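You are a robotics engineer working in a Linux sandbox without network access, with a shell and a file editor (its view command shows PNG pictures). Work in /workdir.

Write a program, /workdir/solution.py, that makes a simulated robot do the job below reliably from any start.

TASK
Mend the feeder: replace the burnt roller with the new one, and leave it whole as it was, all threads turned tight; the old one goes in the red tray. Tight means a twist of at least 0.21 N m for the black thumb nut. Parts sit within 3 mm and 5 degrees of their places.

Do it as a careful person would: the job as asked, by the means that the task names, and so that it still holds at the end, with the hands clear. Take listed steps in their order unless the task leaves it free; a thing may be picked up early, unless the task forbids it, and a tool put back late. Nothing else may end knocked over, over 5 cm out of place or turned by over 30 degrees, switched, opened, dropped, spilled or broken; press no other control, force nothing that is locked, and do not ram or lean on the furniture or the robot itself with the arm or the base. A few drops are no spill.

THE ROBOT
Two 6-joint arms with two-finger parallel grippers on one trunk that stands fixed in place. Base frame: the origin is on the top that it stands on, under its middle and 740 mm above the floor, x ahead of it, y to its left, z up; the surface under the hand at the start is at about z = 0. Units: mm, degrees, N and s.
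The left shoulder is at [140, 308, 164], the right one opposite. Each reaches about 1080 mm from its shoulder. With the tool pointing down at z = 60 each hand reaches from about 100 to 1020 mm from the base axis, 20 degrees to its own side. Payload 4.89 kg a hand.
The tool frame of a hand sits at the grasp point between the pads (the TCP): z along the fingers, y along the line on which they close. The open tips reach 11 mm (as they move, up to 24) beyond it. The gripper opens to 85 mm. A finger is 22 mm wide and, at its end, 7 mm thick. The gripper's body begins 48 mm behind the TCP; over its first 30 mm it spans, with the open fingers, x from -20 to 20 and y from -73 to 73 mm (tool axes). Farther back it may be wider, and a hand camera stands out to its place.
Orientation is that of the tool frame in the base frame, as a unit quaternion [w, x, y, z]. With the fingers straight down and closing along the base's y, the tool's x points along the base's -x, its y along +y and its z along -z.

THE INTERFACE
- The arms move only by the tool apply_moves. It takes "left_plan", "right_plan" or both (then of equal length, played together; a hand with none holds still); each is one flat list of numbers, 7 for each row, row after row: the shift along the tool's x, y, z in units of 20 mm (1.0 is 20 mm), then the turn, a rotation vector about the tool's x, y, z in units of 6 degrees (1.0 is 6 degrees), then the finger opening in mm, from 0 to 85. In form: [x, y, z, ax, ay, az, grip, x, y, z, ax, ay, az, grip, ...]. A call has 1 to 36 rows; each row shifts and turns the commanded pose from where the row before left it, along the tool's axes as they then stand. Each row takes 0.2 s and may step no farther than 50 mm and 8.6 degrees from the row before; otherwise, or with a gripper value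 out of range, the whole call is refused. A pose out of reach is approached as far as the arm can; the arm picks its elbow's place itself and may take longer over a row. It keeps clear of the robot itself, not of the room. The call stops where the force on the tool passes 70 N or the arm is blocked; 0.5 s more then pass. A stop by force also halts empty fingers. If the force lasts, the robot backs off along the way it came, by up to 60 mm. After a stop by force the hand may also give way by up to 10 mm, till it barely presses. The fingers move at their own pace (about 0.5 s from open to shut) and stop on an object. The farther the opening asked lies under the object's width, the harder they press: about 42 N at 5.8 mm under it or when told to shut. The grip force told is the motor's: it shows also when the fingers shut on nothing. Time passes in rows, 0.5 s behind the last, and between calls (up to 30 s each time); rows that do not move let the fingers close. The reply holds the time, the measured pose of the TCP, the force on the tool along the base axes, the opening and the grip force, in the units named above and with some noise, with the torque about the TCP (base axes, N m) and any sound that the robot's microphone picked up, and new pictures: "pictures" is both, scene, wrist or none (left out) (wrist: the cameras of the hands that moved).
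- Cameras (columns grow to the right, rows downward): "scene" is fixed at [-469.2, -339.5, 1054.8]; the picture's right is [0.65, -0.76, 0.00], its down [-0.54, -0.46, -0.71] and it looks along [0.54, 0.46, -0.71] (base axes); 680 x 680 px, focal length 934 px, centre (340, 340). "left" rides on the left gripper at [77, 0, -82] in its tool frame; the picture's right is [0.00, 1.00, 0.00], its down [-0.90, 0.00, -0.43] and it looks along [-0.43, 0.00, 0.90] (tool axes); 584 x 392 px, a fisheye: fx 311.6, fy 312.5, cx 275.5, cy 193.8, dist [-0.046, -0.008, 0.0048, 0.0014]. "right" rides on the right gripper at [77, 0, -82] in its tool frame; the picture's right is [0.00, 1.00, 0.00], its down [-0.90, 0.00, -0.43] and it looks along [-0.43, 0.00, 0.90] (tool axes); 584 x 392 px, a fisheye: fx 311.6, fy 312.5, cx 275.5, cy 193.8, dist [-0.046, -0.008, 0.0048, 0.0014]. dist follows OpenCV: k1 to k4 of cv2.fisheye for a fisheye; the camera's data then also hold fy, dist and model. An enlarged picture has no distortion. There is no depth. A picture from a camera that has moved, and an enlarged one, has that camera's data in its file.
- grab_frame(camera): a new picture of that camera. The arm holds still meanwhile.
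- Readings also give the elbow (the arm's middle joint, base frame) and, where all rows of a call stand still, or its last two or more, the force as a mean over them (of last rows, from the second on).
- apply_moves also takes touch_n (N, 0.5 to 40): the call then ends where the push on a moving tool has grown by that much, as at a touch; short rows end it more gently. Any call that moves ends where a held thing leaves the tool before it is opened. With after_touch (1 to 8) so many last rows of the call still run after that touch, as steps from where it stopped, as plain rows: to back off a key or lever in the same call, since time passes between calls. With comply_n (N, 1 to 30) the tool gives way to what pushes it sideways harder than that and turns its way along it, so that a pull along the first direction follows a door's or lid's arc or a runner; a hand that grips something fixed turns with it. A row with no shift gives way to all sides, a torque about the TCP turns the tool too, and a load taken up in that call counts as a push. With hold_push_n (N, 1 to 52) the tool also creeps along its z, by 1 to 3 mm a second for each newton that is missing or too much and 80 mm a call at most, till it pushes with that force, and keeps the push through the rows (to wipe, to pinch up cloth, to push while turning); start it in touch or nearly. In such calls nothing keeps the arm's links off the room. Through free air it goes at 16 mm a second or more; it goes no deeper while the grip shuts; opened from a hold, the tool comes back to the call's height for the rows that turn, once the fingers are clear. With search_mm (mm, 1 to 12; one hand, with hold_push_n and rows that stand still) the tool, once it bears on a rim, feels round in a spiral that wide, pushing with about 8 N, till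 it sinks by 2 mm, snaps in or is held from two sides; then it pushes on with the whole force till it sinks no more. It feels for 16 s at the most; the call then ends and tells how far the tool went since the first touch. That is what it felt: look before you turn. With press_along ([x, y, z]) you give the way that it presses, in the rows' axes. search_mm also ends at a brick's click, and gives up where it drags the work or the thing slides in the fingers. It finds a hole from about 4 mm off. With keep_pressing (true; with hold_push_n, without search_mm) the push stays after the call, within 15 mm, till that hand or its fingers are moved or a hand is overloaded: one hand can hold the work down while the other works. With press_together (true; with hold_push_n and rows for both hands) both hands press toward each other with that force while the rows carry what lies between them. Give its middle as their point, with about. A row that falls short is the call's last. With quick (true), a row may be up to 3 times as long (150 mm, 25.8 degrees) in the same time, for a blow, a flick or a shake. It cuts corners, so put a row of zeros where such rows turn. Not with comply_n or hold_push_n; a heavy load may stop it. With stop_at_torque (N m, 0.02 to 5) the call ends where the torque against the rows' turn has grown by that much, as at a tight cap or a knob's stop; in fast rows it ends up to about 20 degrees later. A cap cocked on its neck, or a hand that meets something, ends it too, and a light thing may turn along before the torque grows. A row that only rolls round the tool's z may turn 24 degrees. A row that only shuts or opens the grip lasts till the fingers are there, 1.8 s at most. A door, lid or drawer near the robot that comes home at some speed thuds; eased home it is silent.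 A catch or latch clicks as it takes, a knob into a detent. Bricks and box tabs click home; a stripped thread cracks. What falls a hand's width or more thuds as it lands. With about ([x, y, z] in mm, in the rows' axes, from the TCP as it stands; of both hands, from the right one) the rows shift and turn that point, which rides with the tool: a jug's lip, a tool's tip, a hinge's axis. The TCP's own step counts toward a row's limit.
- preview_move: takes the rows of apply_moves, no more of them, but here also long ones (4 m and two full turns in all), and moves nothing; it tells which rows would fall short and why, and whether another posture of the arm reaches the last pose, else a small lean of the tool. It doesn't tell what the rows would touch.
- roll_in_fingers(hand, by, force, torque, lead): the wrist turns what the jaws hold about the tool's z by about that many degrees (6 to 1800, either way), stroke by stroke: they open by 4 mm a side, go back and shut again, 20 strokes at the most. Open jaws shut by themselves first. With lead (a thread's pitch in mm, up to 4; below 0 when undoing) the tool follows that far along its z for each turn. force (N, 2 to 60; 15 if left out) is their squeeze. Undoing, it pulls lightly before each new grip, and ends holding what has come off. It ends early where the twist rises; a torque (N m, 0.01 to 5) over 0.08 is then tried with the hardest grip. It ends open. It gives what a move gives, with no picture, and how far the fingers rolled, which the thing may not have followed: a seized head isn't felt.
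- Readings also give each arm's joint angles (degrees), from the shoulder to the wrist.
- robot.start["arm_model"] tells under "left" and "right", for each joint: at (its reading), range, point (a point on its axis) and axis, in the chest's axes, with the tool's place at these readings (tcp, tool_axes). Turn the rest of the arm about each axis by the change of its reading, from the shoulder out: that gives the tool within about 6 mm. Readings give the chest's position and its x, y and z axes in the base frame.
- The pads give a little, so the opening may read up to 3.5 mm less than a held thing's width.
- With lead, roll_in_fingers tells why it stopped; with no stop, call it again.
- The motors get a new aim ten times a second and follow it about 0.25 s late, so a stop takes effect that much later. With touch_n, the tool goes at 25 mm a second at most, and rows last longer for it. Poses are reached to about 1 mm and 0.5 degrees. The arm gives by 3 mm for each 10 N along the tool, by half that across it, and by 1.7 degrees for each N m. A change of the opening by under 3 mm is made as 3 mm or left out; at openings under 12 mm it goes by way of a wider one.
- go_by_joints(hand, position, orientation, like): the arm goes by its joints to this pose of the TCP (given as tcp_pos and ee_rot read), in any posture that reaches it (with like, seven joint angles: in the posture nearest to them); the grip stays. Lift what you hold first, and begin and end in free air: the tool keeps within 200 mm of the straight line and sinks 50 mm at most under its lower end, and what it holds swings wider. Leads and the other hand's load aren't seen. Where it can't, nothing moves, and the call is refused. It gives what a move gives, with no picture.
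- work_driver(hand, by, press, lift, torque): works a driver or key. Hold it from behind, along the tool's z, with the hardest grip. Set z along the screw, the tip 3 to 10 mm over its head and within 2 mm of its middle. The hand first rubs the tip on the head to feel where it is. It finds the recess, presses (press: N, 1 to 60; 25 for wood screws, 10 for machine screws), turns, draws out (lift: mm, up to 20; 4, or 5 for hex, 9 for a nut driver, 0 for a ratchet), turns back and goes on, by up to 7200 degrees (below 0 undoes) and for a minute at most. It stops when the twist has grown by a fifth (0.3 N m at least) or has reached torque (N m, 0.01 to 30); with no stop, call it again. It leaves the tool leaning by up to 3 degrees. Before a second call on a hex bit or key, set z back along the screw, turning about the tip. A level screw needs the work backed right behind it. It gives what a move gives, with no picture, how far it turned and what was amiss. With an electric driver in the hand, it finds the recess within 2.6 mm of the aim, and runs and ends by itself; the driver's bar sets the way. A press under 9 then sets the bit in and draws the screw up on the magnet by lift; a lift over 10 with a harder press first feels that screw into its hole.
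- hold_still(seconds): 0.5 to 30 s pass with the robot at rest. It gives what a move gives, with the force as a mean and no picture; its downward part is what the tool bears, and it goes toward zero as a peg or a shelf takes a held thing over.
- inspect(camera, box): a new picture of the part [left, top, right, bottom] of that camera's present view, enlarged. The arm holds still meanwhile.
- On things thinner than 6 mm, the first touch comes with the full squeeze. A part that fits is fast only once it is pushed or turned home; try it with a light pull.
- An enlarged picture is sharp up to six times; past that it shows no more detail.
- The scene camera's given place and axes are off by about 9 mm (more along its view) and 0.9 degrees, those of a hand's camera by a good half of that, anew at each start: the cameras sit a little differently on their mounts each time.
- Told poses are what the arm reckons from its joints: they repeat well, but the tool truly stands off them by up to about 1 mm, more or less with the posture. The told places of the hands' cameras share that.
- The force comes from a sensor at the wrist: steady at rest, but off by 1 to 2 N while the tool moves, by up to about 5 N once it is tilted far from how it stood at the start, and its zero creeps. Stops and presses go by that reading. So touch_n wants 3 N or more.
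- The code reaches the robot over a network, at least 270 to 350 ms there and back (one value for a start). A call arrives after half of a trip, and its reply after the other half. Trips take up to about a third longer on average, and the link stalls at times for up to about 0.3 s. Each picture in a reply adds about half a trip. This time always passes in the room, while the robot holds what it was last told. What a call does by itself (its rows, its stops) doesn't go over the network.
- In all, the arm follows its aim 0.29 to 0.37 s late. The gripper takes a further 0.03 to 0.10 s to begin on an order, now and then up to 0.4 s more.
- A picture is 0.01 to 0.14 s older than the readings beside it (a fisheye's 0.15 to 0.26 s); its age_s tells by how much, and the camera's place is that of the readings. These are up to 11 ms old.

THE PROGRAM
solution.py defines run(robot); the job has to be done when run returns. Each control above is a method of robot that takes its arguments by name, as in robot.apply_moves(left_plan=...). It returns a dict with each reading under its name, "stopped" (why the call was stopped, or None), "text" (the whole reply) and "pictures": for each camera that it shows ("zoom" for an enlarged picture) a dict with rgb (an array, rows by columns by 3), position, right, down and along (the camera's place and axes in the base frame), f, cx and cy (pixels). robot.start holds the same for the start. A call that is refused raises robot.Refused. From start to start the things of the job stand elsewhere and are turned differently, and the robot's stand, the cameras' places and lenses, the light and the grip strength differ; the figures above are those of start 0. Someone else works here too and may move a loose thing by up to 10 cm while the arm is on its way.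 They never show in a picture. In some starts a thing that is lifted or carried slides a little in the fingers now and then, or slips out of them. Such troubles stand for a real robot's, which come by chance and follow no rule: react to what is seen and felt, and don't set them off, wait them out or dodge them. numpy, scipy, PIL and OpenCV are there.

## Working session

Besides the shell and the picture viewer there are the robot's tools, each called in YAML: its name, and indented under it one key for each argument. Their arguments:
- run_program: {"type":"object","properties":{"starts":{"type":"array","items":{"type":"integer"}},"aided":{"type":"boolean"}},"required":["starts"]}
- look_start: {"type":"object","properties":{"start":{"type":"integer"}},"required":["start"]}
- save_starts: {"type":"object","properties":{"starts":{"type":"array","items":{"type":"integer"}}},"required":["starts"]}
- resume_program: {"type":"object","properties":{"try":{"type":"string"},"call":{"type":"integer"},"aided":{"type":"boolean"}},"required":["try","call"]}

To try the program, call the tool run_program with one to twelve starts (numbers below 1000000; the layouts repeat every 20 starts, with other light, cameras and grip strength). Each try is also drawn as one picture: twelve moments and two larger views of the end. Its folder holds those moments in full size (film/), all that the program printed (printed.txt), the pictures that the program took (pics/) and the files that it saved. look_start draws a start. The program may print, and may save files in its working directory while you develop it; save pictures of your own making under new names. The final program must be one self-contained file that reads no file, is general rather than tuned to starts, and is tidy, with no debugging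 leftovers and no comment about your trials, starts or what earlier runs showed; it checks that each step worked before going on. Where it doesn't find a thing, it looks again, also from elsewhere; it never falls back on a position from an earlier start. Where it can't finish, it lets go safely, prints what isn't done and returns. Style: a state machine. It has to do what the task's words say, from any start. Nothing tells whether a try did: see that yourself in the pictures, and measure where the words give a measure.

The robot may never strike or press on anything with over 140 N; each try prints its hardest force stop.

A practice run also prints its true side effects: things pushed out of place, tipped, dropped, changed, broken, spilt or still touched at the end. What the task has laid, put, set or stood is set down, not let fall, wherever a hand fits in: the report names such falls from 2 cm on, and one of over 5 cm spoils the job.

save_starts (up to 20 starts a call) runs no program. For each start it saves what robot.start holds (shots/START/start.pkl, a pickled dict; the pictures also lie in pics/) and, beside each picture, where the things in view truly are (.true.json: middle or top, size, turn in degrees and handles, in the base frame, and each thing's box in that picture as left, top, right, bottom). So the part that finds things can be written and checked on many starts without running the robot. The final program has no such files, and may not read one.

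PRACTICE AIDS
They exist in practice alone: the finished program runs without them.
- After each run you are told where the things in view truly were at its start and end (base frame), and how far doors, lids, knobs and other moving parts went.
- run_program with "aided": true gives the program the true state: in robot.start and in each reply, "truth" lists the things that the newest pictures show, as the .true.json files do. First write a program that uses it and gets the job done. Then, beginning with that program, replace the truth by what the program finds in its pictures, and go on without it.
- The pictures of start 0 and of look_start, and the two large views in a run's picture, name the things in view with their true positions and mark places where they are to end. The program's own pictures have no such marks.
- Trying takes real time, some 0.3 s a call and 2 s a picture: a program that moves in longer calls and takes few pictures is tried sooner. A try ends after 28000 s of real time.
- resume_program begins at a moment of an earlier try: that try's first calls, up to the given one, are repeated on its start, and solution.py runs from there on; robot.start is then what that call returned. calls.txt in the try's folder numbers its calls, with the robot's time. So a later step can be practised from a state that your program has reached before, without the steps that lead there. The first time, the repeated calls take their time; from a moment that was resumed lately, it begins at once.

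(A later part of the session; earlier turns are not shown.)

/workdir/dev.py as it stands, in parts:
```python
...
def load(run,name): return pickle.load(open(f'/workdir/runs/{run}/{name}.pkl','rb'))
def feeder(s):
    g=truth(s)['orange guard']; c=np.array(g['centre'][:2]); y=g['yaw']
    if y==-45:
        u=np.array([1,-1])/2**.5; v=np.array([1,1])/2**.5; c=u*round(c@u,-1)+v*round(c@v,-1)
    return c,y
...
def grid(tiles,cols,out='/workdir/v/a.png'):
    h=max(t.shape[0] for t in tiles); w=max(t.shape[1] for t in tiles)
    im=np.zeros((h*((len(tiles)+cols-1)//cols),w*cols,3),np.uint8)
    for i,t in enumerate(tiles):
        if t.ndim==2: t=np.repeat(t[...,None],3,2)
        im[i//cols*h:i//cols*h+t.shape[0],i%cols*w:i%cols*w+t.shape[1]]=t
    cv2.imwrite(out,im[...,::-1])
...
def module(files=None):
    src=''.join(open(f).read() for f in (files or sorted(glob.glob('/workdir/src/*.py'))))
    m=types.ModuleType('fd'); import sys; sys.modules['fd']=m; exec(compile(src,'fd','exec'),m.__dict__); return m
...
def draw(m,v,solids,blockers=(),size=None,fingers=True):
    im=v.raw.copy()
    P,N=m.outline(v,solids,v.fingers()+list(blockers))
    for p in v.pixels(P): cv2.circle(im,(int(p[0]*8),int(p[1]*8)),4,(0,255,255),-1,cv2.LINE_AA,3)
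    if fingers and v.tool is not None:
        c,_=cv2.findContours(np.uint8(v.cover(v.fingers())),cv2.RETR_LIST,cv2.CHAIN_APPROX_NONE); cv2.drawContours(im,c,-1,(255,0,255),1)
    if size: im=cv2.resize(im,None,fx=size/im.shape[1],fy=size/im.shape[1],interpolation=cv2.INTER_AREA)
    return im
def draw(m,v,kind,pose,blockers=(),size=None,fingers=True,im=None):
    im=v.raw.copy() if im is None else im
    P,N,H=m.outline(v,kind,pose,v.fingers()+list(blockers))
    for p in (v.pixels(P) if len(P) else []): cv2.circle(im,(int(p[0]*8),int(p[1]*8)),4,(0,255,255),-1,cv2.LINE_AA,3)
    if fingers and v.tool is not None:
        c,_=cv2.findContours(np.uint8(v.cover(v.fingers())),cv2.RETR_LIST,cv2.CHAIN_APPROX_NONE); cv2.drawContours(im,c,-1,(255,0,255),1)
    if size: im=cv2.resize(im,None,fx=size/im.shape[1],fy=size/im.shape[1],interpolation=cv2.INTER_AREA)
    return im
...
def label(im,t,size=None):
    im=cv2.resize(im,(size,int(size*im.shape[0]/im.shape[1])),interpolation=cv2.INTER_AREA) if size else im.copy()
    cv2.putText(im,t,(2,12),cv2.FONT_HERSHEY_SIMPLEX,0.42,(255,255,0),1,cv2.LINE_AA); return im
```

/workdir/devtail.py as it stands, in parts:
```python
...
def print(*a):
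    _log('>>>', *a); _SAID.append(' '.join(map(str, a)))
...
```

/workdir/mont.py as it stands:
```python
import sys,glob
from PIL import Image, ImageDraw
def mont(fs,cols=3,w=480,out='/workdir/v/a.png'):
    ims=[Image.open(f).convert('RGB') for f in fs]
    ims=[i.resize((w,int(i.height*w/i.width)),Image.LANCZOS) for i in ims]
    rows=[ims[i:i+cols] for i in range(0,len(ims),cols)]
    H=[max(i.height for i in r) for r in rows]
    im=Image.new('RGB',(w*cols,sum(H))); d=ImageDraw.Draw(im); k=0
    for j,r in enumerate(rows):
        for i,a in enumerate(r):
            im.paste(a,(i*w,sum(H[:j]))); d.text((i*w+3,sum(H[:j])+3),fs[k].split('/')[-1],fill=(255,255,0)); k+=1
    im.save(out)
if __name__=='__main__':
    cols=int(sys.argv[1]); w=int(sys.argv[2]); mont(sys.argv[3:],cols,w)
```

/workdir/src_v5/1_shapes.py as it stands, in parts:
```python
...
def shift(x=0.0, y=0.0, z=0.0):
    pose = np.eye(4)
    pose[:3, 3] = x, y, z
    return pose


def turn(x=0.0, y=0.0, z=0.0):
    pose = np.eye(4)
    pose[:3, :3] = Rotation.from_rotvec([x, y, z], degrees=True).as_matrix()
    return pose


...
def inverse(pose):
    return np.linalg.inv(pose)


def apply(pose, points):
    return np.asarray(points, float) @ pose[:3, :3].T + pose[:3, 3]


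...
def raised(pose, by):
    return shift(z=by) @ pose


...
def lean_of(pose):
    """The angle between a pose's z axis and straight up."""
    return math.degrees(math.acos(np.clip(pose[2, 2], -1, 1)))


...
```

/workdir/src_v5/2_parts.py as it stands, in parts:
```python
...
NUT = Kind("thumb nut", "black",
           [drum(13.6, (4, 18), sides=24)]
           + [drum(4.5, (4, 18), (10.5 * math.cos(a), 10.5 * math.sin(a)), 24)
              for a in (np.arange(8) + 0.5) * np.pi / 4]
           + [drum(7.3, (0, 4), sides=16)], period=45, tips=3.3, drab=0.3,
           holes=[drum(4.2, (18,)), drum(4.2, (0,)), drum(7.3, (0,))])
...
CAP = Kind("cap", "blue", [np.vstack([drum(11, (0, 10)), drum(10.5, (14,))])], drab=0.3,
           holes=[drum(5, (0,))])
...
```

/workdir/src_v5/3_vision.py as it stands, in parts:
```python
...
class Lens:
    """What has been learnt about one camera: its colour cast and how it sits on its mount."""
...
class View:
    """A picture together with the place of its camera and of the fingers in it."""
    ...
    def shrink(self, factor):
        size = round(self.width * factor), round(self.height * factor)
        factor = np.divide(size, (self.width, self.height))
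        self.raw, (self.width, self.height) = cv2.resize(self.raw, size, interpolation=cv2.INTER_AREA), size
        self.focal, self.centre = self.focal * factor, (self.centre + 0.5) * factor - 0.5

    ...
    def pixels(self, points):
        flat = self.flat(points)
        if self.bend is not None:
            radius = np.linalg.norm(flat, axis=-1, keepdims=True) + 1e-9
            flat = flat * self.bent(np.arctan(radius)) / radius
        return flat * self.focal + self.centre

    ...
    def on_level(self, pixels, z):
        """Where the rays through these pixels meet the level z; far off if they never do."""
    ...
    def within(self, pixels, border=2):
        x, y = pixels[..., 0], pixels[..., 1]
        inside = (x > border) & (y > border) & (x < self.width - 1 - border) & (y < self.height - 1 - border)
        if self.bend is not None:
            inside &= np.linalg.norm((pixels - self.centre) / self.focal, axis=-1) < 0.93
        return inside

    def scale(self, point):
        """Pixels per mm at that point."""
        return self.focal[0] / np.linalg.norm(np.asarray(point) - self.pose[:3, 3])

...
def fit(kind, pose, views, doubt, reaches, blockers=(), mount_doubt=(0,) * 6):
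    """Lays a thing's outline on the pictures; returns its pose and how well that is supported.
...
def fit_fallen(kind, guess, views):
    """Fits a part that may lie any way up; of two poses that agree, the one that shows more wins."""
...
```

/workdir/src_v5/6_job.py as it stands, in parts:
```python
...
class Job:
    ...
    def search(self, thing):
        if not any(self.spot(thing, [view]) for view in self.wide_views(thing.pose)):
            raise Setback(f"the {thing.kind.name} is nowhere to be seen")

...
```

```bash
cd /workdir && cat src/3_vision.py
```

```text
# -------------------------------------------------------------------- vision

TABLE_TINT = np.array([-0.15, -0.10])    # log(red / green) and log(blue / green) of the table top


def ramp(values, zero, one):
    return np.clip((values - zero) / (one - zero), 0, 1)


class Lens:
    """What has been learnt about one camera: its colour cast and how it sits on its mount."""

    def __init__(self):
        self.gains = None
        self.mount = np.eye(4)

    def balance(self, rgb):
        """Takes the colour cast from the green table top, which fills much of a wide view."""
        log = np.log(cv2.GaussianBlur(rgb, (0, 0), 2).astype(np.float32) + 4)
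        tint = log[..., ::2] - log[..., 1:2]
        green = (tint.sum(2) < -0.12) & (tint.max(2) < 0.03) & (log[..., 1] > 3.7)
        if green.mean() > 0.03:
            red, blue = np.exp(TABLE_TINT - np.median(tint[green], 0))
            self.gains = np.float32([red, 1, blue])


class View:
    """A picture together with the place of its camera and of the fingers in it."""

    def __init__(self, picture, lens, tool=None, gap=85.0):
        self.lens, self.tool, self.gap = lens, tool, gap
        self.raw = picture["rgb"]
        self.height, self.width = self.raw.shape[:2]
        self.focal = np.array([picture["f"], picture.get("fy", picture["f"])], float)
        self.centre = np.array([picture["cx"], picture["cy"]], float) - 0.5
        self.bend = picture.get("dist")
        self.told = shift(*picture["position"])
        axes = np.array([picture[k] for k in ("right", "down", "along")], float).T
        self.told[:3, :3] = Rotation.from_matrix(axes).as_matrix()
        if lens.gains is None:
            lens.balance(self.raw)
        self.cache = {}

    @property
    def pose(self):
        return self.told @ self.lens.mount

    def shrink(self, factor):
        size = round(self.width * factor), round(self.height * factor)
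        factor = np.divide(size, (self.width, self.height))
        self.raw, (self.width, self.height) = cv2.resize(self.raw, size, interpolation=cv2.INTER_AREA), size
        self.focal, self.centre = self.focal * factor, (self.centre + 0.5) * factor - 0.5

    def moved(self, tool):
        """The same camera, with no picture of its own, for another pose of the tool."""
        view = copy.copy(self)
        view.told, view.tool = tool @ inverse(self.tool) @ self.told, tool
        return view

    def flat(self, points):
        """Points as an ideal pinhole camera of focal length 1 sees them."""
        local = apply(inverse(self.pose), points)
        return local[..., :2] / np.maximum(local[..., 2:], 1e-3)

    def pixels(self, points):
        flat = self.flat(points)
        if self.bend is not None:
            radius = np.linalg.norm(flat, axis=-1, keepdims=True) + 1e-9
            flat = flat * self.bent(np.arctan(radius)) / radius
        return flat * self.focal + self.centre

    def bent(self, angle):
        return angle * np.polyval([*self.bend[::-1], 1], angle ** 2)

    def on_level(self, pixels, z):
        """Where the rays through these pixels meet the level z; far off if they never do."""
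        flat = (np.asarray(pixels, float) - self.centre) / self.focal
        if self.bend is not None:
            radius = np.linalg.norm(flat, axis=-1, keepdims=True) + 1e-9
            angles = np.linspace(0, 1.4, 300)
            flat = flat * np.tan(np.interp(radius, self.bent(angles), angles)) / radius
        rays = np.concatenate([flat, np.ones_like(flat[..., :1])], -1) @ self.pose[:3, :3].T
        eye = self.pose[:3, 3]
        return eye + rays * ((z - eye[2]) / np.minimum(rays[..., 2:], -1e-3))

    def within(self, pixels, border=2):
        x, y = pixels[..., 0], pixels[..., 1]
        inside = (x > border) & (y > border) & (x < self.width - 1 - border) & (y < self.height - 1 - border)
        if self.bend is not None:
            inside &= np.linalg.norm((pixels - self.centre) / self.focal, axis=-1) < 0.93
        return inside

    def scale(self, point):
        """Pixels per mm at that point."""
        return self.focal[0] / np.linalg.norm(np.asarray(point) - self.pose[:3, 3])

    def sample(self, image, pixels):
        pixels = np.clip(pixels, -1e4, 1e4).astype(np.float32)
        return cv2.remap(image, pixels[..., 0], pixels[..., 1], cv2.INTER_LINEAR,
                         borderMode=cv2.BORDER_REPLICATE)

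    def fingers(self):
        return [] if self.tool is None else [apply(self.tool, s) for s in finger_solids(self.gap)]

    def in_front(self, solids):
        """The parts of these convex solids that lie before the camera."""
        for solid in solids:
            depth = apply(inverse(self.pose), solid)[:, 2] - 10
            front = depth > 0
            if front.any():
                share = (depth[front, None] / (depth[front, None] - depth[~front]))[..., None]
                cuts = solid[front, None] * (1 - share) + solid[~front] * share
                yield np.vstack([solid[front], cuts.reshape(-1, 3)])

    def cover(self, solids):
        """The pixels that these convex solids would cover."""
        mask = np.zeros((self.height, self.width), np.uint8)
        for solid in self.in_front(solids):
            corners = solid[hull_of(self.flat(solid))[0]]
            rim = np.linspace(corners, np.roll(corners, -1, 0), 16, endpoint=False, axis=1)
            cv2.fillPoly(mask, [np.int32(np.clip(self.pixels(rim.reshape(-1, 3)), -3e4, 3e4) * 8)], 1, shift=3)
        return mask > 0

    def clear(self):
        """The pixels that show the room rather than the fingers or the lens's rim."""
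        if "clear" not in self.cache:
            grid = np.stack(np.meshgrid(np.arange(self.width), np.arange(self.height)), -1)
            self.cache["clear"] = self.within(grid, 0) & ~self.cover(self.fingers())
        return self.cache["clear"]

    def rgb(self):
        if "rgb" not in self.cache:
            gains = 1 if self.lens.gains is None else self.lens.gains
            self.cache["rgb"] = cv2.GaussianBlur(self.raw.astype(np.float32) * gains, (0, 0), 1.0)
        return self.cache["rgb"]

    def colour(self, name):
        """From 0 to 1 for each pixel: how well it fits the named colour."""
        if name not in self.cache:
            hue, purity, light = cv2.split(cv2.cvtColor(self.rgb(), cv2.COLOR_RGB2HSV))
            purity = purity * light / (light + 6)

            def near(middle, half, least):
                off = np.abs(wrap(hue - middle))
                return ramp(off, half * 1.2 + 1, half * 0.8 - 1) * ramp(purity, least * 0.7, least * 1.3)

            green = near(135, 50, 0.07) * ramp(purity, 0.5, 0.4)
            usual = np.median(light[green > 0.5]) if (green > 0.5).mean() > 0.01 else np.percentile(light, 70)
            makers = {
                "green": lambda: green,
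                "orange": lambda: near(20, 11, 0.30) * ramp(light / usual, 0.35, 0.55),
                "tan": lambda: near(31, 13, 0.25),
                "brown": lambda: near(20, 25, 0.16) * ramp(light / usual, 1.0, 0.8),
                "brass": lambda: near(46, 17, 0.42),
                "blue": lambda: near(210, 22, 0.35),
                "red": lambda: near(358, 12, 0.28),
                "black": lambda: ramp(light / usual, 0.72, 0.45) * ramp(purity * light / usual, 0.2, 0.12)
                * (1 - green * ramp(light / usual, 0.2, 0.35)),
                "grey": lambda: (1 - green) * ramp(purity, 0.36, 0.24) * ramp(light / usual, 0.3, 0.5),
                "white": lambda: (1 - green) * ramp(purity, 0.25, 0.17) * ramp(light / usual, 0.8, 1.0),
            }
            self.cache[name] = np.float32(makers[name]())
        return self.cache[name]


def hull_of(flat):
    """The corners of the convex hull, in order, and the outward normals of its sides."""
    order = cv2.convexHull(np.float32(flat), returnPoints=False)[:, 0]
    sides = np.roll(flat[order], -1, 0) - flat[order]
    normals = np.c_[sides[:, 1], -sides[:, 0]] / (np.linalg.norm(sides, axis=1, keepdims=True) + 1e-12)
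    if normals[0] @ (flat[order].mean(0) - flat[order[0]]) > 0:
        normals = -normals
    return order, normals


def outline(view, kind, pose, blockers):
    """Points on a thing's visible rims, their outward normals in the picture, and which lie on holes."""
    solids, count = kind.at(pose), len(kind.solids)
    eye = apply(inverse(pose), view.pose[:3, 3])
    rims = solids + [apply(pose, hole) for hole in kind.holes
                     if (eye[2] - hole[0, 2]) * (1 if hole[0, 2] else -1) > 0.2 * np.linalg.norm(eye)]
    shapes = [view.flat(solid) for solid in [*rims, *view.in_front(blockers)]]
    hulls = [hull_of(flat) for flat in shapes]
    step = 4 / view.focal[0]
    points, sides, owners = [], [], []
    for index, rim in enumerate(rims):
        order, normals = hulls[index]
        ring = np.append(order, order[0])
        along = np.append(0, np.cumsum(np.linalg.norm(np.diff(shapes[index][ring], axis=0), axis=1)))
        marks = np.arange(min(step, along[-1]) / 2, along[-1], max(step, along[-1] / 400))
        side = np.searchsorted(along, marks) - 1
        share = ((marks - along[side]) / (along[side + 1] - along[side]))[:, None]
        points.append(rim[ring[side]] * (1 - share) + rim[ring[side + 1]] * share)
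        sides.append(rim[ring[side + 1]] - rim[ring[side]])
        owners.append(np.c_[np.full(len(side), index), normals[side]])
    points, sides, owners = np.vstack(points), np.vstack(sides), np.vstack(owners)
    flat, pixels, on_hole = view.flat(points), view.pixels(points), owners[:, 0] >= count
    keep = view.within(pixels, 5)
    for index, (order, normals) in enumerate(hulls):
        outside = (flat @ normals.T - (shapes[index][order] * normals).sum(1)).max(1)
        if index < count:
            keep &= (owners[:, 0] == index) | on_hole | (outside > 0.02 * step)
        elif index >= len(rims):
            keep &= outside > 1.2 * step
    tangent = view.pixels(points + 0.1 * sides / np.linalg.norm(sides, axis=1, keepdims=True)) - pixels
    normals = np.c_[tangent[:, 1], -tangent[:, 0]] / (np.linalg.norm(tangent, axis=1, keepdims=True) + 1e-12)
    normals *= np.sign((normals * owners[:, 1:]).sum(1, keepdims=True))
    return points[keep], normals[keep], on_hole[keep]


def find_edges(view, colour, drab, pixels, normals, reach):
    """How far along each normal the colour ends, in pixels, and how clearly (0 to 1)."""
    offsets = np.arange(-math.ceil(reach) - 4, math.ceil(reach) + 5.0)
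    probes = pixels[:, None] + offsets[:, None] * normals[:, None]
    member, rgb = view.sample(view.colour(colour), probes), view.sample(view.rgb(), probes)
    ends = np.maximum(member[:, :-8], member[:, 1:-7]) - np.minimum(member[:, 8:], member[:, 7:-1])
    ends = np.clip(ends, drab[:, None], 1)
    slope = np.linalg.norm(rgb[:, 2:] - rgb[:, :-2], axis=2)
    score = ends * np.sqrt(slope[:, 3:-3]) * np.exp(-0.5 * (offsets[4:-4] / reach) ** 2)
    row, best = np.arange(len(pixels)), score.argmax(1)
    peak = best + 3
    for _ in range(2):
        peak = peak + np.stack([slope[row, peak + k] for k in (-1, 0, 1)]).argmax(0) - 1
    before, top, after = (slope[row, peak + k] for k in (-1, 0, 1))
    fine = np.clip(0.5 * (before - after) / np.minimum(before - 2 * top + after, -1e-6), -0.5, 0.5)
    return offsets[peak + 1] + fine, ramp(ends[row, best], 0.1, 0.45) * ramp(top, 2.5, 7)


def fit(kind, pose, views, doubt, reaches, blockers=(), mount_doubt=(0,) * 6):
    """Lays a thing's outline on the pictures; returns its pose and how well that is supported.

    The support is the share of the rim that agrees, along or across the thing, whichever is less.
    doubt tells how far the pose may be off in its own six axes, and reaches how far from the
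    outline each round looks for edges. With mount_doubt, the camera's seat is corrected as well.
    """
    lens = views[0].lens
    sigma = np.array([*doubt, *mount_doubt], float)
    free = np.flatnonzero(sigma)
    first_mount, state, support = lens.mount, np.zeros(12), 0.0

    def misses(trial):
        lens.mount = nudged(first_mount, trial[6:])
        placed = nudged(pose, trial[:6])
        return np.concatenate([((view.pixels(apply(placed, points)) - found) * normals).sum(1) / scale
                               for view, points, normals, found, scale, _ in rims])

    for reach in reaches:
        placed, rims = nudged(pose, state[:6]), []
        for view in views:
            points, normals, on_hole = outline(view, kind, placed, view.fingers() + list(blockers))
            if len(points) > 8:
                pixels, scale = view.pixels(points), view.scale(placed[:3, 3])
                off, clarity = find_edges(view, kind.colour, np.where(on_hole, 1, kind.drab),
                                          pixels, normals, max(2, reach * scale))
                rims.append((view, apply(inverse(placed), points), normals,
                             pixels + off[:, None] * normals, scale, clarity))
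        if not rims:
            return placed, 0.0
        clarity = np.concatenate([rim[5] for rim in rims])
        grain = np.concatenate([np.full(len(rim[5]), max(reach * 0.35, 0.7 / rim[4])) for rim in rims])
        miss = misses(state)
        slopes = np.stack([(misses(state + 0.01 * np.eye(12)[k]) - miss) / 0.01 for k in free], 1)
        step = np.zeros(len(free))
        for _ in range(6):
            weight = 0.2 * clarity / grain ** 2 / (1 + ((miss + slopes @ step) / grain) ** 2 / 2) ** 2
            step = -np.linalg.solve(slopes.T @ (slopes * weight[:, None]) + np.diag(sigma[free] ** -2),
                                    slopes.T @ (weight * miss) + state[free] / sigma[free] ** 2)
        state[free] += step
        agrees, telling = (np.abs(misses(state)) < 2 * grain + 0.3) & (clarity > 0.3), slopes[:, :2] ** 2
        support = float((agrees @ telling / (telling.sum(0) + 1)).min())
    return nudged(pose, state[:6]), support


def fit_standing(kind, pose, view, blockers, doubt=10.0):
    """Fits a thing that rests at a known height, so that only its place and its turn are open."""
    reaches = [reach for reach in (12, 9, 6, 4, 2.5) if reach <= doubt] + ([2.5] if kind is TRAY else [1.5, 1, 0.7])
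    sigma = (doubt, doubt, 0, 0, 0, 10 if kind.period else 0)
    seeds = (0, -15, 15) if kind is NUT else (0,)
    return max((fit(kind, pose @ turn(z=seed), [view], sigma, reaches, blockers) for seed in seeds),
               key=lambda result: result[1])


def fit_fallen(kind, guess, views):
    """Fits a part that may lie any way up; of two poses that agree, the one that shows more wins."""
    def evidence(result):
        pose, support = result
        return (2 * support - 1) * sum(len(outline(view, kind, pose, view.fingers())[0]) for view in views)

    ways = [turn()] + [turn(y=8 * side) for side in (-1, 1)]
    if not kind.long:
        ways = [turn(y=lean) @ turn(z=yaw) for lean in (0, 180) for yaw in range(0, kind.period or 1, 15)]
        ways += [turn(z=yaw) @ turn(y=lean) for lean in (45, 90, 135) for yaw in range(0, 360, 45)]
    spin = 15 if kind.period else 0
    rough = [fit(kind, guess @ kind.middle @ way @ inverse(kind.middle), views, (8, 8, 8, 15, 15, spin),
                 (8, 6, 4, 3, 2)) for way in ways]
    pose, support = max((fit(kind, pose, views, (2, 2, 2, 8, 8, spin), (2, 1.2, 0.8))
                         for pose, _ in sorted(rough, key=evidence)[-8:]), key=evidence)
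    if kind.either_way_up and lean_of(pose) > 90:
        pose = pose @ kind.middle @ turn(y=180) @ inverse(kind.middle)
    return pose, support


def stands_out(kind, view, points):
    """From 0 to 1 for each point: whether the view shows a lump of this kind's size and colour there."""
    pixels = view.pixels(points)
    scales = view.focal[0] / np.linalg.norm(points - view.pose[:3, 3], axis=1)
    spokes = scales[:, None, None] * drum(kind.width / 2, (0,), sides=16)[:, :2]
    inner, outer = pixels[:, None] + 0.7 * spokes, pixels[:, None] + 1.35 * spokes
    member, log = view.colour(kind.colour), np.log(view.rgb() + 10)
    fitting = np.float32(np.maximum(member, 1.3 * kind.drab * (1 - view.colour("green"))) * view.clear())
    contrast = ramp(np.linalg.norm(view.sample(log, inner) - view.sample(log, outer), axis=2), 0.04, 0.25)
    sides = view.sample(fitting, inner) * contrast * (1 - 0.4 * view.sample(member, outer))
    return np.minimum(sides[:, :8], sides[:, 8:]).mean(1) * view.within(pixels)


def find(kind, view, blockers, level=0.0):
    """Every place where a thing of this kind seems to stand in a wide view, as (score, pose)."""
    seen = view.clear() & ~view.cover(blockers)
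    mask = cv2.morphologyEx(np.uint8((view.colour(kind.colour) > 0.5) & seen), cv2.MORPH_CLOSE, np.ones((3, 3)))
    for contour in cv2.findContours(mask, cv2.RETR_EXTERNAL, cv2.CHAIN_APPROX_NONE)[0]:
        if cv2.contourArea(contour) < 20:
            continue
        blob = cv2.drawContours(np.zeros_like(mask), [contour], 0, 1, cv2.FILLED) > 0
        ground = view.on_level(contour[:, 0], level + 0.6 * kind.height)
        (x, y), (length, width), angle = cv2.minAreaRect(np.float32(ground[:, :2]))
        pose = shift(x, y, level) @ turn(z=angle if length >= width else angle + 90)
        if math.hypot(x, y) < 1100 and 0.3 < blob.sum() / (view.cover(kind.at(pose)).sum() + 1) < 1.8:
            pose, support = fit_standing(kind, pose, view, blockers, 12)
            shape = view.cover(kind.at(pose))
            around = (cv2.dilate(np.uint8(shape), np.ones((15, 15))) > 0) & ~shape & seen
            on_table = 1 if level else ramp(view.colour("green")[around].sum() / (around.sum() + 1), 0.15, 0.5)
            yield support * on_table * (shape & blob).sum() / (shape | blob).sum(), pose


def find_leaflet(views, feeder):
    """Tries the leaflet's face at every place behind the feeder; None if it fits nowhere."""
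    def face(across, up):
        return np.array([(x, -96.5 + 0.457 * s, max(0.0, 0.889 * s)) for x in across for s in up])

    inner = np.vstack([face(range(-195, 196, 65), (12, 100, 200)), face((-195, 195), (50, 150))])
    outer = np.vstack([face(range(-195, 196, 65), (-30,)), face((-228, 228), (12, 50, 100, 150))])
    places = apply(feeder, [(u, v, 0) for u in range(-400, 401, 12) for v in range(150, 560, 12)])
    best = (0.4 * len(inner), None)
    for yaw in heading(feeder) + np.arange(-60, 61, 4):
        score = np.zeros(len(places))
        for view in views:
            sheet = np.float32(view.clear()) * (view.colour("white") - view.colour("green"))
            sheet = cv2.copyMakeBorder(sheet[1:-1, 1:-1], 1, 1, 1, 1, cv2.BORDER_CONSTANT)
            for sign, points in ((1, inner), (-1, outer)):
                pixels = view.pixels(places[:, None] + apply(turn(z=yaw), points))
                score += sign * view.sample(sheet, pixels).sum(1)
        if score.max() > best[0]:
            best = (score.max(), shift(*places[score.argmax()]) @ turn(z=yaw))
    return best[1]


class Table:
    """A map of where bare table top has been seen."""

    CELL = 10.0
    CORNER = np.array([-500.0, -1200.0])

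    def __init__(self):
        x, y = np.meshgrid(np.arange(170), np.arange(240), indexing="ij")
        self.cells = np.dstack([x * self.CELL + self.CORNER[0], y * self.CELL + self.CORNER[1], 0 * x])
        self.bare = np.zeros(x.shape, bool)

    def read(self, view, blockers=()):
        """Which cells the view shows, and which of them are green."""
        pixels = view.pixels(self.cells)
        shown = view.sample(np.float32(view.clear() & ~view.cover(blockers)), pixels) > 0.99
        shown &= view.within(pixels) & (np.linalg.norm(view.flat(self.cells), axis=-1) < 1.8)
        return shown, shown & (view.sample(cv2.GaussianBlur(view.colour("green"), (0, 0), 1.5), pixels) > 0.5)

    def add(self, view):
        self.bare |= self.read(view)[1]

    def room_at(self, points):
        """How far the bare top reaches round each point."""
        tidy = cv2.medianBlur(np.uint8(self.bare), 3)
        room = cv2.distanceTransform(np.pad(tidy[1:-1, 1:-1], 1), cv2.DIST_L2, 5) * self.CELL
        index = np.int32(np.round((np.asarray(points)[..., :2] - self.CORNER) / self.CELL))
        return room[np.clip(index[..., 0], 0, room.shape[0] - 1), np.clip(index[..., 1], 0, room.shape[1] - 1)]
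```

```bash
cd /workdir && cat > t21.py <<'E'
from dev import *
import sys
m=module()
def views_of(d,lo=0,hi=9999,pat='(left|right)'):
    lens={}
    for f in sorted(glob.glob(d+'/pics/*.json')):
        g=re.search(r'/(\d+)_'+pat+r'\.json',f)
        if not g or not lo<=int(g[1])<=hi: continue
        p=json.load(open(f)); p['rgb']=cv2.imread(f[:-4]+'png')[...,::-1].copy(); v=m.View(p,lens.setdefault(g[2],m.Lens()))
        cam=m.shift(77,0,-82); cam[:3,:3]=m.Rotation.from_matrix(np.array([[0,1,0],[-.9,0,-.43],[-.43,0,.9]]).T).as_matrix()
        if g[2] in('left','right'): v.tool=v.told@m.inverse(cam)
        v.name=g[1]; yield v
if __name__=='__main__':
    T=[]; P=np.array([128,359,14.])
    for v in views_of('runs/026_start617',60,140):
        px=v.pixels(P); im=v.raw.copy(); ok=v.within(px)
        print(v.name,np.int32(v.told[:3,3]),np.int32(px),ok)
        if ok: cv2.circle(im,tuple(np.int32(px)),14,(255,0,255),1)
        T.append(label(im,v.name,400))
    grid(T,3)
E
python3 t21.py
```

```text
071 [ 374 -249  414] [383 426] False
075 [ 421 -287  384] [566 185] False
079 [ 182 -287  384] [496 247] True
108 [ 155 -248  415] [-17 172] False
111 [ 462 -320  385] [181 334] True
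118 [ 390 -599  385] [355 368] True
122 [221   1 384] [ 43 102] True
125 [424   2 415] [ 81 311] True
130 [  96 -752  415] [509 414] False
133 [ 391 -763  415] [352 496] False
139 [ 445 -287  385] [183 329] True
```

View /workdir/v/a.png

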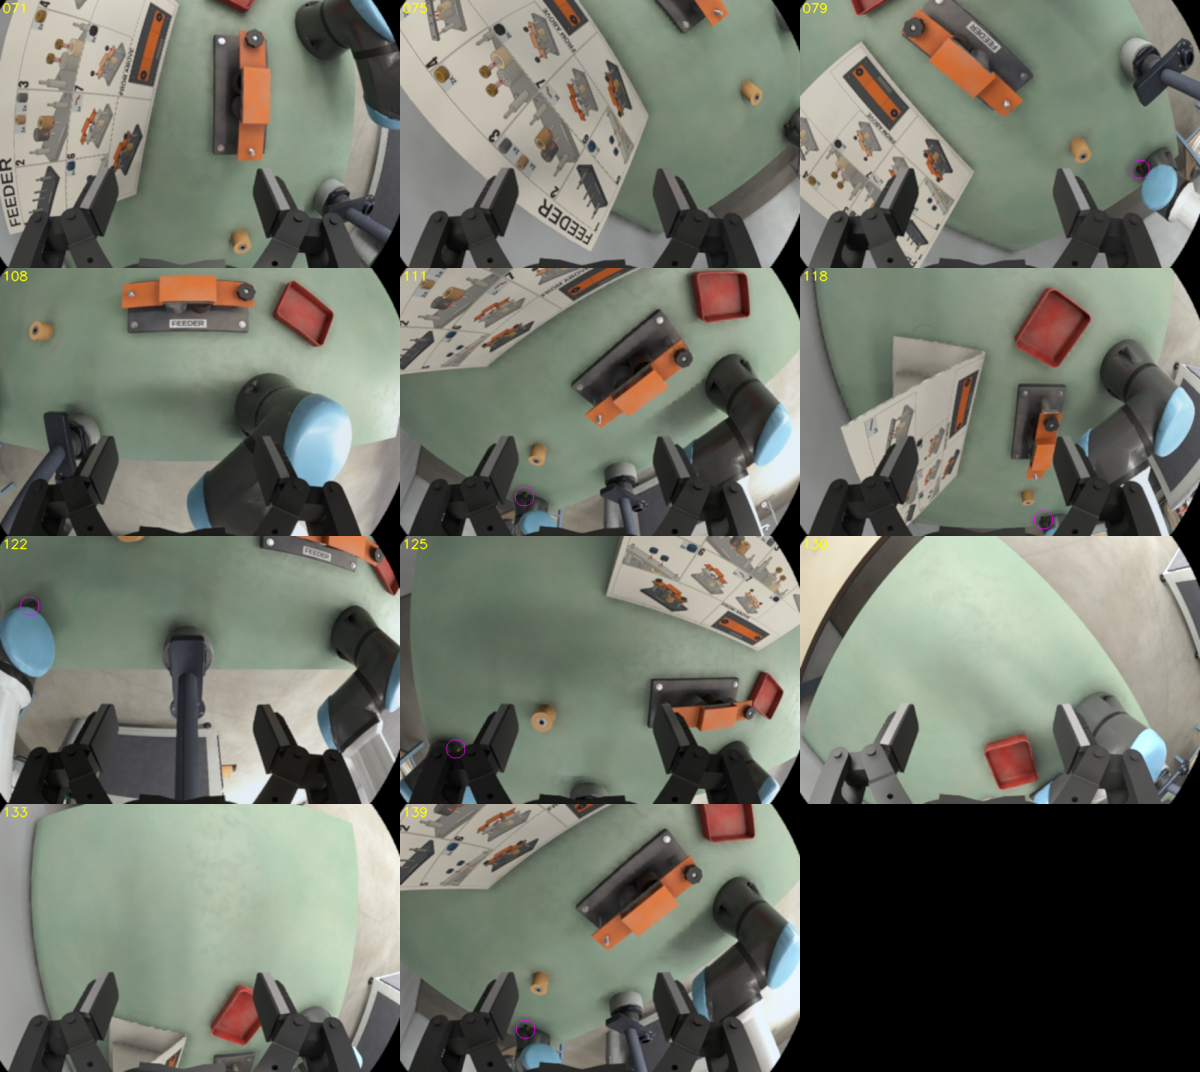

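```bash
cd /workdir && ls runs/026_start614/pics | grep png | tr '\n' ' ' | sed 's/.png//g' | cut -c600-; echo; cat runs/026_start614/printed.txt | head -30
```

```text
ight 357_zoom 360_zoom 372_right 380_right 383_zoom 386_zoom 398_right 406_right 410_zoom 413_zoom 424_right 433_right 436_zoom 439_zoom 443_zoom 446_zoom 451_zoom 458_zoom 462_zoom 465_zoom 470_zoom 475_zoom 479_zoom 482_zoom 490_zoom 514_zoom 519_zoom 522_zoom 530_zoom 555_zoom 560_zoom 563_zoom 566_zoom 

The thumb nut is on the table.
The thumb nut is on the table.
The guard is on the table.
The cap is on the table.
The cap is on the table.
The bridge bar is on the table.
The collar is on the table.
The burnt roller is in the red tray.
The new roller is on the feeder.
The collar is on the feeder.
The bridge bar is on the feeder.
The cap is on the feeder.
Setback in PICK: the cap is no longer between the fingers.
Setback in PICK: the cap is not where it was seen.
Found the cap lying awkwardly.
Found the cap lying awkwardly.
Found the cap lying awkwardly.
Found the cap lying awkwardly.
Found the cap on the table.
The cap is on the feeder.
The guard is on the feeder.
Tightened a thumb nut to 0.33 N m.
The thumb nut is on the feeder.
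Tightened a thumb nut to 0.34 N m.
The thumb nut is on the feeder.
The feeder is mended.
```

```bash
cd /workdir/runs/026_start614/pics && ls | grep png | tr '\n' ' ' | sed 's/.png//g' | cut -c400-700; L=$(ls *.png | awk -F_ '$1>=305 && $1<=451'); python3 /workdir/mont.py 7 180 $L
```

```text
m 254_zoom 259_zoom 265_zoom 269_zoom 272_zoom 278_zoom 283_zoom 287_zoom 290_zoom 296_zoom 302_zoom 306_zoom 310_zoom 315_zoom 320_right 323_zoom 326_zoom 338_right 343_zoom 348_right 351_right 354_right 357_zoom 360_zoom 372_right 380_right 383_zoom 386_zoom 398_right 406_right 410_zoom 413_zoom 42
```

View /workdir/v/a.png

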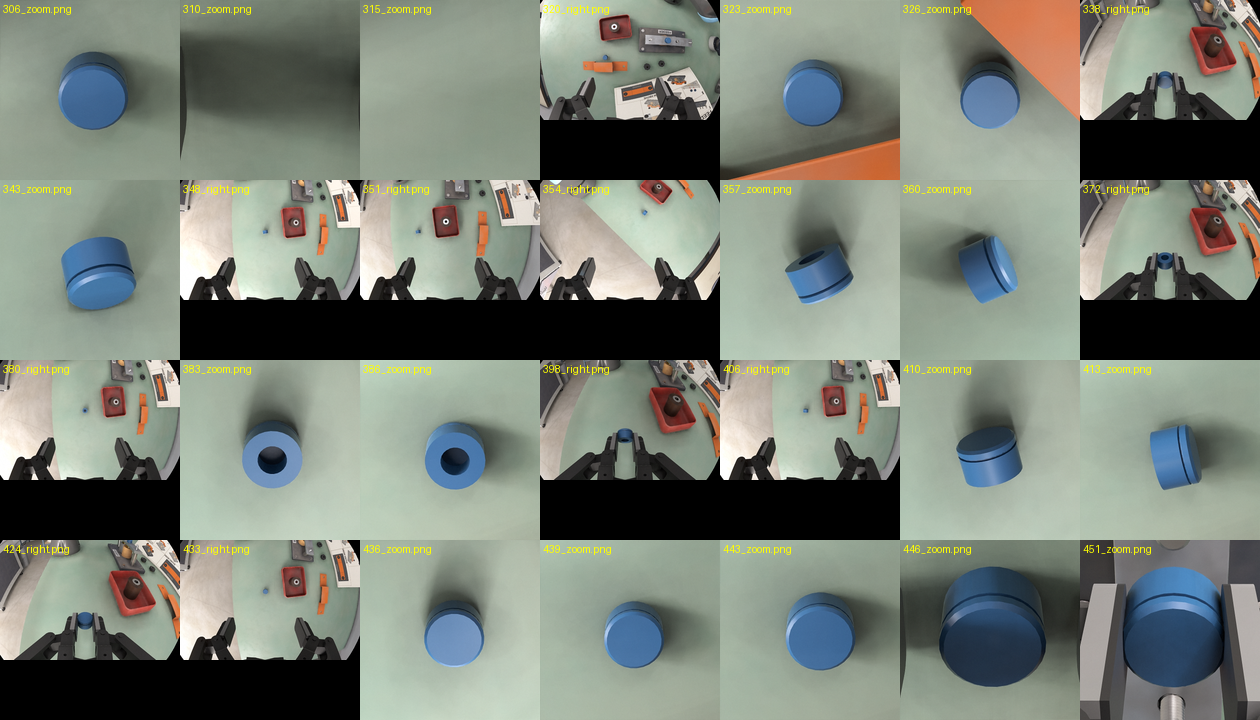

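```bash
cd /workdir && sed -n 1,49p src/2_parts.py; grep -n "def zoom" -A22 src/5_hand.py
```

```text
# ---------------------------------------------------------------- the things

class Kind:
    """The look of a thing, as convex solids in a frame that sits in the middle of its foot.

    period is the turn after which it looks the same (0 if it is round), tips the height over
    its foot at which the finger tips hold it, and holes the rims that show in its top or foot.
    A drab thing is told from its background by contrast as much as by colour.
    """

    def __init__(self, name, colour, solids, period=0, tips=2.0, holes=(), drab=0.0, either_way_up=False):
        self.name, self.colour, self.solids, self.period = name, colour, solids, period
        self.tips, self.holes, self.drab, self.either_way_up = tips, holes, drab, either_way_up
        self.length, self.width, self.height = np.ptp(np.vstack(solids), axis=0)
        self.long = period == 180
        self.opening = self.width + 16
        self.middle = shift(z=self.height / 2)

    def at(self, pose):
        return [apply(pose, solid) for solid in self.solids]


STUD, STUD_TOP = 92.0, 106.0      # the feeder's studs: how far from its middle, and how high
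SHAFT, SHAFT_TOP = 22.25, 98.0    # the rollers' shafts
PLATE_TOP, TRAY_FLOOR = 18.0, 4.0
PITCH = 1.25
TIGHT = 0.30                      # N m; well over what is asked, well under what the thread bears

NUT = Kind("thumb nut", "black",
           [drum(13.6, (4, 18), sides=24)]
           + [drum(4.5, (4, 18), (10.5 * math.cos(a), 10.5 * math.sin(a)), 24)
              for a in (np.arange(8) + 0.5) * np.pi / 4]
           + [drum(7.3, (0, 4), sides=16)], period=45, tips=3.3, drab=0.3,
           holes=[drum(4.2, (18,)), drum(4.2, (0,)), drum(7.3, (0,))])
GUARD = Kind("guard", "orange",
             [block((side * 43, side * 108), (-22, 22), (0, 3)) for side in (-1, 1)]
             + [block((side * 43, side * 46), (-22, 22), (0, 24)) for side in (-1, 1)]
             + [block((-46, 46), (-22, 22), (21, 24))], period=180, tips=8.0,
             holes=[drum(4.5, (3,), (u, 0)) for u in (-STUD, STUD)])
CAP = Kind("cap", "blue", [np.vstack([drum(11, (0, 10)), drum(10.5, (14,))])], drab=0.3,
           holes=[drum(5, (0,))])
BAR = Kind("bridge bar", "grey", [block((-108, 108), (-17, 17), (0, 10))], period=180, tips=2.5, drab=0.4,
           holes=[drum(r, (10,), (side * u, 0)) for r, u in ((4.5, STUD), (5.5, SHAFT)) for side in (-1, 1)])
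COLLAR = Kind("collar", "brass", [drum(12, (0, 12))], drab=0.3, either_way_up=True)
OLD_ROLLER, NEW_ROLLER = (
    Kind(name, colour, [drum(21.5, (0.5, 47.5)), drum(5, (0, 48), sides=8)], tips=26.0,
         holes=[drum(11, (48,)), drum(11, (0,))], drab=drab, either_way_up=True)
204:    def zoom(self, solids, margin=12.0):
205-        """An enlarged picture of the part of the present view that holds these solids."""
206-        camera, points = self.camera.moved(self.pose), np.vstack(solids)
207-        pixels = camera.pixels(points)
208-        low, high = pixels.min(0), pixels.max(0)
209-        half = np.clip((high - low).max() / 2 + margin * camera.scale(points.mean(0)), 35, 190)
210-        middle = np.clip((low + high) / 2, half, np.array([camera.width, camera.height]) - half)
211-        box = [int(value) for value in (*(middle - half), *(middle + half))]
212-        picture = self.robot.inspect(camera=self.name, box=box)["pictures"]["zoom"]
213-        view = View(picture, self.lens, self.pose, self.gap)
214-        view.shrink(min(1.0, 5 / view.scale(points.mean(0))))
215-        return view
216-
217-
218-def hover(tool, height=90.0):
219-    """The pose from which the tool comes in: along its axis, and straight down at the last."""
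220-    return raised(tool, min(height, 20)) @ shift(z=min(0, 20 - height))
```

```bash
cd /workdir && cat > t22.py <<'E'
from t21 import *
CAM=m.shift(77,0,-82); CAM[:3,:3]=m.Rotation.from_matrix(np.array([[0,1,0],[-.9,0,-.43],[-.43,0,.9]]).T).as_matrix()
def load_run(d):
    k=int(d.split('start')[1]); c,y=feeder(k); side='left' if c[1]>0 else 'right'; lens=m.Lens(); V={}
    for f in sorted(glob.glob(d+'/pics/*.json')):
        g=re.search(r'/(\d+)_(\w+)\.json',f)
        if g[2] not in(side,'zoom'): continue
        p=json.load(open(f)); p['rgb']=cv2.imread(f[:-4]+'png')[...,::-1].copy()
        v=m.View(p,lens); v.kindname=g[2]; V[int(g[1])]=v
    return V,lens,m.shift(*c)@m.turn(z=y)
def prep(v,p):
    v.shrink(min(1.0,5/v.scale(p))); return v
def calib(V,F):
    Z=[prep(v,(F@m.shift(z=100))[:3,3]) for v in V.values() if v.kindname=='zoom'][:4]; g=m.raised(F,88)
    for reaches,md in(((14,11,8,5),(6,6,6,.7,.7,.7)),((3,2,1.2,.8),(3,3,3,.5,.5,.5))):
        g,s=m.fit(m.GUARD,g,Z,(10,10,0,0,0,5),reaches,[m.apply(F@m.shift(u,0,91),s) for u in(-92,92) for s in m.NUT.solids],md)
    return s
def meet(vs):
    A=np.zeros((3,3)); b=np.zeros(3)
    for v in vs:
        e=v.pose[:3,3]; r=v.on_level(np.array([v.width/2,v.height/2]),0)-e; r/=np.linalg.norm(r); M=np.eye(3)-np.outer(r,r); A+=M; b+=M@e
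    return np.linalg.solve(A,b)
if __name__=='__main__':
    V,lens,F=load_run('runs/026_start614'); print(calib(V,F)); T=[]
    for a,b in((323,326),(357,360),(383,386),(410,413),(436,439)):
        vs=[V[a],V[b]]; p=meet(vs); [prep(v,p) for v in vs]
        pose,s=m.fit_fallen(m.CAP,m.shift(*p)@m.inverse(m.CAP.middle),vs)
        print(a,np.round(p),f'lean {m.lean_of(pose):.0f} sup {s:.2f}',np.round((pose@m.CAP.middle)[:3,3],1))
        T+=[label(draw(m,v,m.CAP,pose,fingers=False),str(a),250) for v in vs]
    grid(T,4)
E
python3 t22.py
```

```text
0.9820217046783162
323 [ 545. -403.    2.] lean 20 sup 0.84 [ 544.4 -404.     8.5]
357 [ 361. -582.    3.] lean 95 sup 0.89 [ 363.  -580.1    9.9]
383 [ 361. -581.    1.] lean 178 sup 0.96 [ 360.1 -579.5    7.6]
410 [ 365. -582.   -0.] lean 86 sup 0.94 [ 363.5 -580.4   10.9]
436 [ 363. -584.    2.] lean 15 sup 0.82 [ 364.2 -583.3    8.5]
```

View /workdir/v/a.png

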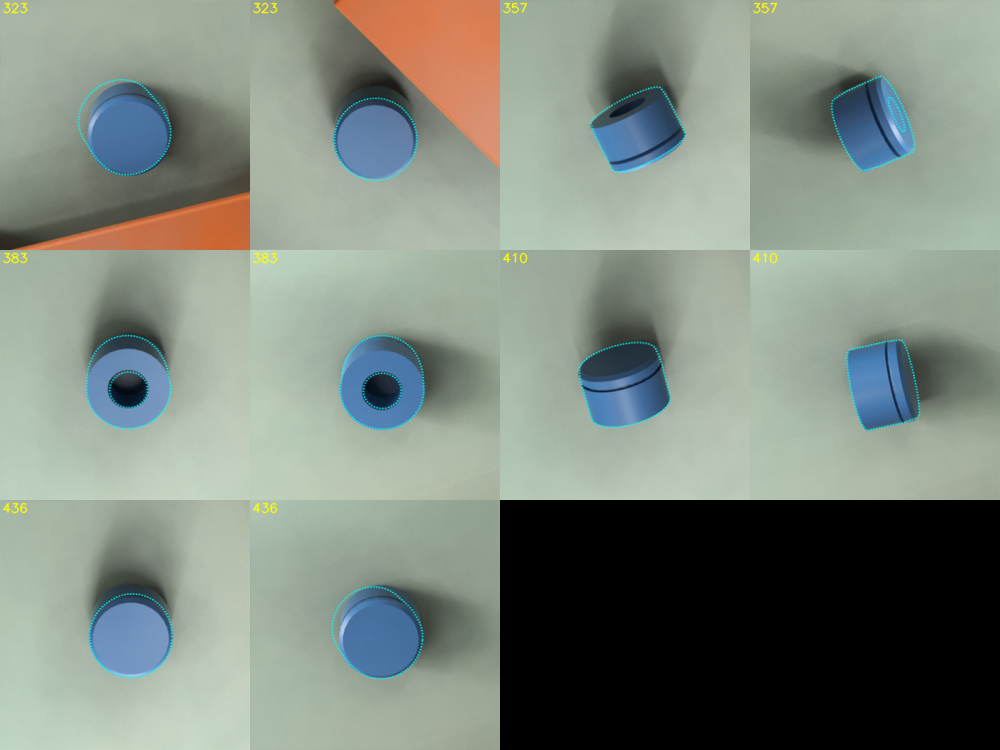

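```bash
cd /workdir && grep -l fit_fallen t*.py; for f in $(grep -l fit_fallen t1*.py | tail -2); do echo "== $f"; cat $f; done; ls runs | tr '\n' ' '; nproc; cat devtail.py
```

```text
t18.py
t22.py
== t18.py
from t12 import *
import pickle
rng=np.random.default_rng(0); half=int(sys.argv[1]); n=0;b=0
for i,(d,K,c,T) in enumerate(cases()):
    if len(d['close'])<2 or i%2!=half: continue
    views=[dev.unpack(m,w) for w in d['close']]; t0=time.time()
    g=shift(*(c+rng.normal(0,2.5,3)))@turn(z=d['truth']['yaw']+rng.normal(0,3) if K.long else 0)@inverse(K.middle)
    p,s=m.fit_fallen(K,g,views)
    e=apply(p,(0,0,K.height/2))-c; t=d['truth']['tilt']; l=lean_of(p)
    if K.either_way_up: t=min(t,180-t)
    bad=np.linalg.norm(e)>3 or abs(l-t)>12; n+=1; b+=bad
    if bad or s<0.5: print(d['name'],K.name[-6:],f"z{c[2]:.0f} t{t} -> t{l:.0f} e{np.linalg.norm(e):.1f} s{s:.2f} {time.time()-t0:.0f}s",'BAD' if bad else '')
print(n,b,time.time()-t0)
002_start2 003_start13 004_start13 005_start13 006_start13 007_start13 008_start13 009_start13 009_start15 010_start0 010_start1 010_start11 010_start14 010_start16 010_start17 010_start18 010_start2 010_start4 010_start5 010_start7 010_start9 011_start0 011_start13 011_start18 011_start5 012_start0 012_start13 012_start18 012_start5 013_start13 014_start13 015_start101 015_start102 015_start103 015_start104 015_start106 015_start107 015_start109 015_start110 015_start111 015_start114 015_start116 015_start118 016_start200 016_start201 016_start202 016_start204 016_start205 016_start207 016_start209 016_start210 016_start213 016_start214 016_start216 016_start217 017_start300 017_start302 017_start304 017_start305 017_start306 017_start308 017_start310 017_start312 017_start313 017_start315 017_start317 017_start319 018_start320 018_start322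 018_start324 018_start325 018_start326 018_start328 018_start330 018_start332 018_start333 018_start335 018_start337 018_start339 019_start337 020_start337 021_start324 021_start335 021_start337 022_start401 022_start402 022_start404 022_start405 022_start407 022_start409 022_start410 022_start413 022_start416 022_start417 023_start420 023_start423 023_start427 023_start428 023_start431 023_start434 023_start437 023_start439 024_start500 024_start501 024_start503 024_start505 024_start506 024_start508 024_start509 024_start511 024_start512 024_start517 024_start518 024_start519 025_start337 025_start428 026_start602 026_start604 026_start607 026_start608 026_start610 026_start613 026_start614 026_start615 026_start616 026_start617 026_start618 026_start619 2


# ---- development wrapper
import pickle as _pk, time as _tm, sys as _sys, traceback as _tb
_LIMITS = [1000, 3300]; _T0 = _tm.time()
def _log(*a):
    with open('log.txt', 'a') as f: f.write(' '.join(str(x) for x in a) + '\n')
_print = print
_SAID = []
def print(*a):
    _log('>>>', *a); _SAID.append(' '.join(map(str, a)))
class _Proxy:
    def __init__(s, r): s._r = r; s.start = r.start; s.Refused = r.Refused; s.n = 0; s.t = 0; s.truth = None
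    def __getattr__(s, name):
        def call(**k):
            who = [f.f_code.co_name for f in _frames() if 'self' in f.f_locals and isinstance(f.f_locals['self'], Job) and f.f_code.co_name not in ('run',) and not f.f_code.co_name.startswith('<')]
            s.n += 1
            if s.n > _LIMITS[0] or _tm.time() - _T0 > _LIMITS[1]: raise SystemError('WATCHDOG')
            r = getattr(s._r, name)(**k)
            extra = ' / '.join(l[:160] for l in r.get('text', '').split('\n') if l and not l.startswith(('left_', 'right_', 'time', 'chest', 'right joints allow', 'left joints allow', 'truth')))
            extra = extra.replace('the force on the tool changed by as much as was asked', 'touch').split('; the commanded pose now lies')[0]
            if name == 'apply_moves':
                h = 'left' if 'left_plan' in k else 'right'; s.t = r['time']
                w, x, y, z = r[h + '_ee_rot']; R = np.eye(4); R[:3, :3] = Rotation.from_quat([x, y, z, w]).as_matrix()
                _log(f"{s.n} t{r['time']:.0f} {'<'.join(who[:2])} {h[0]}{len(k[h + '_plan']) // 7}", r[h + '_tcp_pos'], f"y{heading(R):.1f} l{180 - lean_of(R):.1f} F", r.get(h + '_mean force') or r[h + '_force'], 'T', r[h + '_torque'], 'g', r[h + '_finger_gap'], r[h + '_finger_force'], {a: b for a, b in k.items() if 'plan' not in a} or '', extra)
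            elif name == 'preview_move':
                if 'every row' not in extra: _log(s.n, 'PREVIEW', '<'.join(who[:2]), extra[:130])
            elif name not in ('inspect', 'grab_frame'): _log(s.n, name, k, extra)
            if r.get('truth'):
                s.truth = r['truth']
            return r
        return call
def _frames():
    f = _sys._getframe()
    while f: yield f; f = f.f_back
_N = [0]
def _dump(tag, kind, pose0, pose, support, view, blockers):
    _N[0] += 1; name = f'f{_N[0]:03d}_{tag}_{kind.name.split()[-1]}'
    st = step_between(pose0, pose)
    tr = getattr(_JOB[0].hand.robot, 'truth', None) or []
    tr = tr['things'] if isinstance(tr, dict) else tr
    tr = [(t.get('centre'), t.get('yaw'), t.get('tilt')) for t in tr if kind.name.split()[-1] in t['name'] and 'centre' in t and np.hypot(*(np.array(t['centre'][:2]) - pose[:2, 3])) < 130]
    _log('   FIT', name, f'sup {support:.2f} step', np.round(st, 2).tolist(), 'at', np.round(pose[:3, 3], 1).tolist(), round(heading(pose), 1), tr or '')
    im = view.raw.copy(); P = outline(view, kind, pose, view.fingers() + list(blockers))[0]
    for p in (view.pixels(P) if len(P) else []): cv2.circle(im, (int(p[0] * 8), int(p[1] * 8)), 4, (0, 255, 255), -1, cv2.LINE_AA, 3)
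    cv2.imwrite(name + '.jpg', im[..., ::-1])
    d = {k: v for k, v in view.__dict__.items() if k not in ('cache', 'lens', 'raw')}
    _pk.dump(dict(view=d, png=cv2.imencode('.png', view.raw)[1], lens=view.lens.__dict__, kind=kind.name, pose0=pose0, pose=pose, blockers=list(blockers)), open(name + '.pkl', 'wb'))
_dump0 = _dump
def _dump(*a):
    try: _dump0(*a)
    except Exception as e: _log('DUMP FAILED', repr(e))
_fit_standing, _fit = fit_standing, fit
def fit_standing(kind, pose, view, blockers, doubt=10.0):
    r = _fit_standing(kind, pose, view, blockers, doubt); who = _sys._getframe(1).f_code.co_name
    if who != 'find': _dump(_sys._getframe(2).f_code.co_name.strip('<>'), kind, pose, *r, view, blockers)
    return r
def fit(kind, pose, views, doubt, reaches, blockers=(), mount_doubt=(0,) * 6):
    r = _fit(kind, pose, views, doubt, reaches, blockers, mount_doubt); who = _sys._getframe(1).f_code.co_name
    if who == '<genexpr>' and _sys._getframe(2).f_code.co_name == 'sits_on_pins': who = 'sits_on_pins'
    if who in dir(Job): _dump(who, kind, pose, *r, views[-1], blockers)
    return r
_JOB = []
def run(robot):
    job = Job(_Proxy(robot)); _JOB.append(job); t0 = _tm.time()
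    try: job.run()
    except Exception as e: _log(_tb.format_exc()); _print(_tb.format_exc()[-700:] if not isinstance(e, SystemError) else e)
    _print(f'{_tm.time() - t0:.0f}s real, cpu {_tm.process_time():.0f};', ' | '.join(dict.fromkeys(s[:80] for s in _SAID if not s.endswith(('on the table.', 'on the feeder.', 'in the red tray.')) or not s.startswith('The')))[:450])
```

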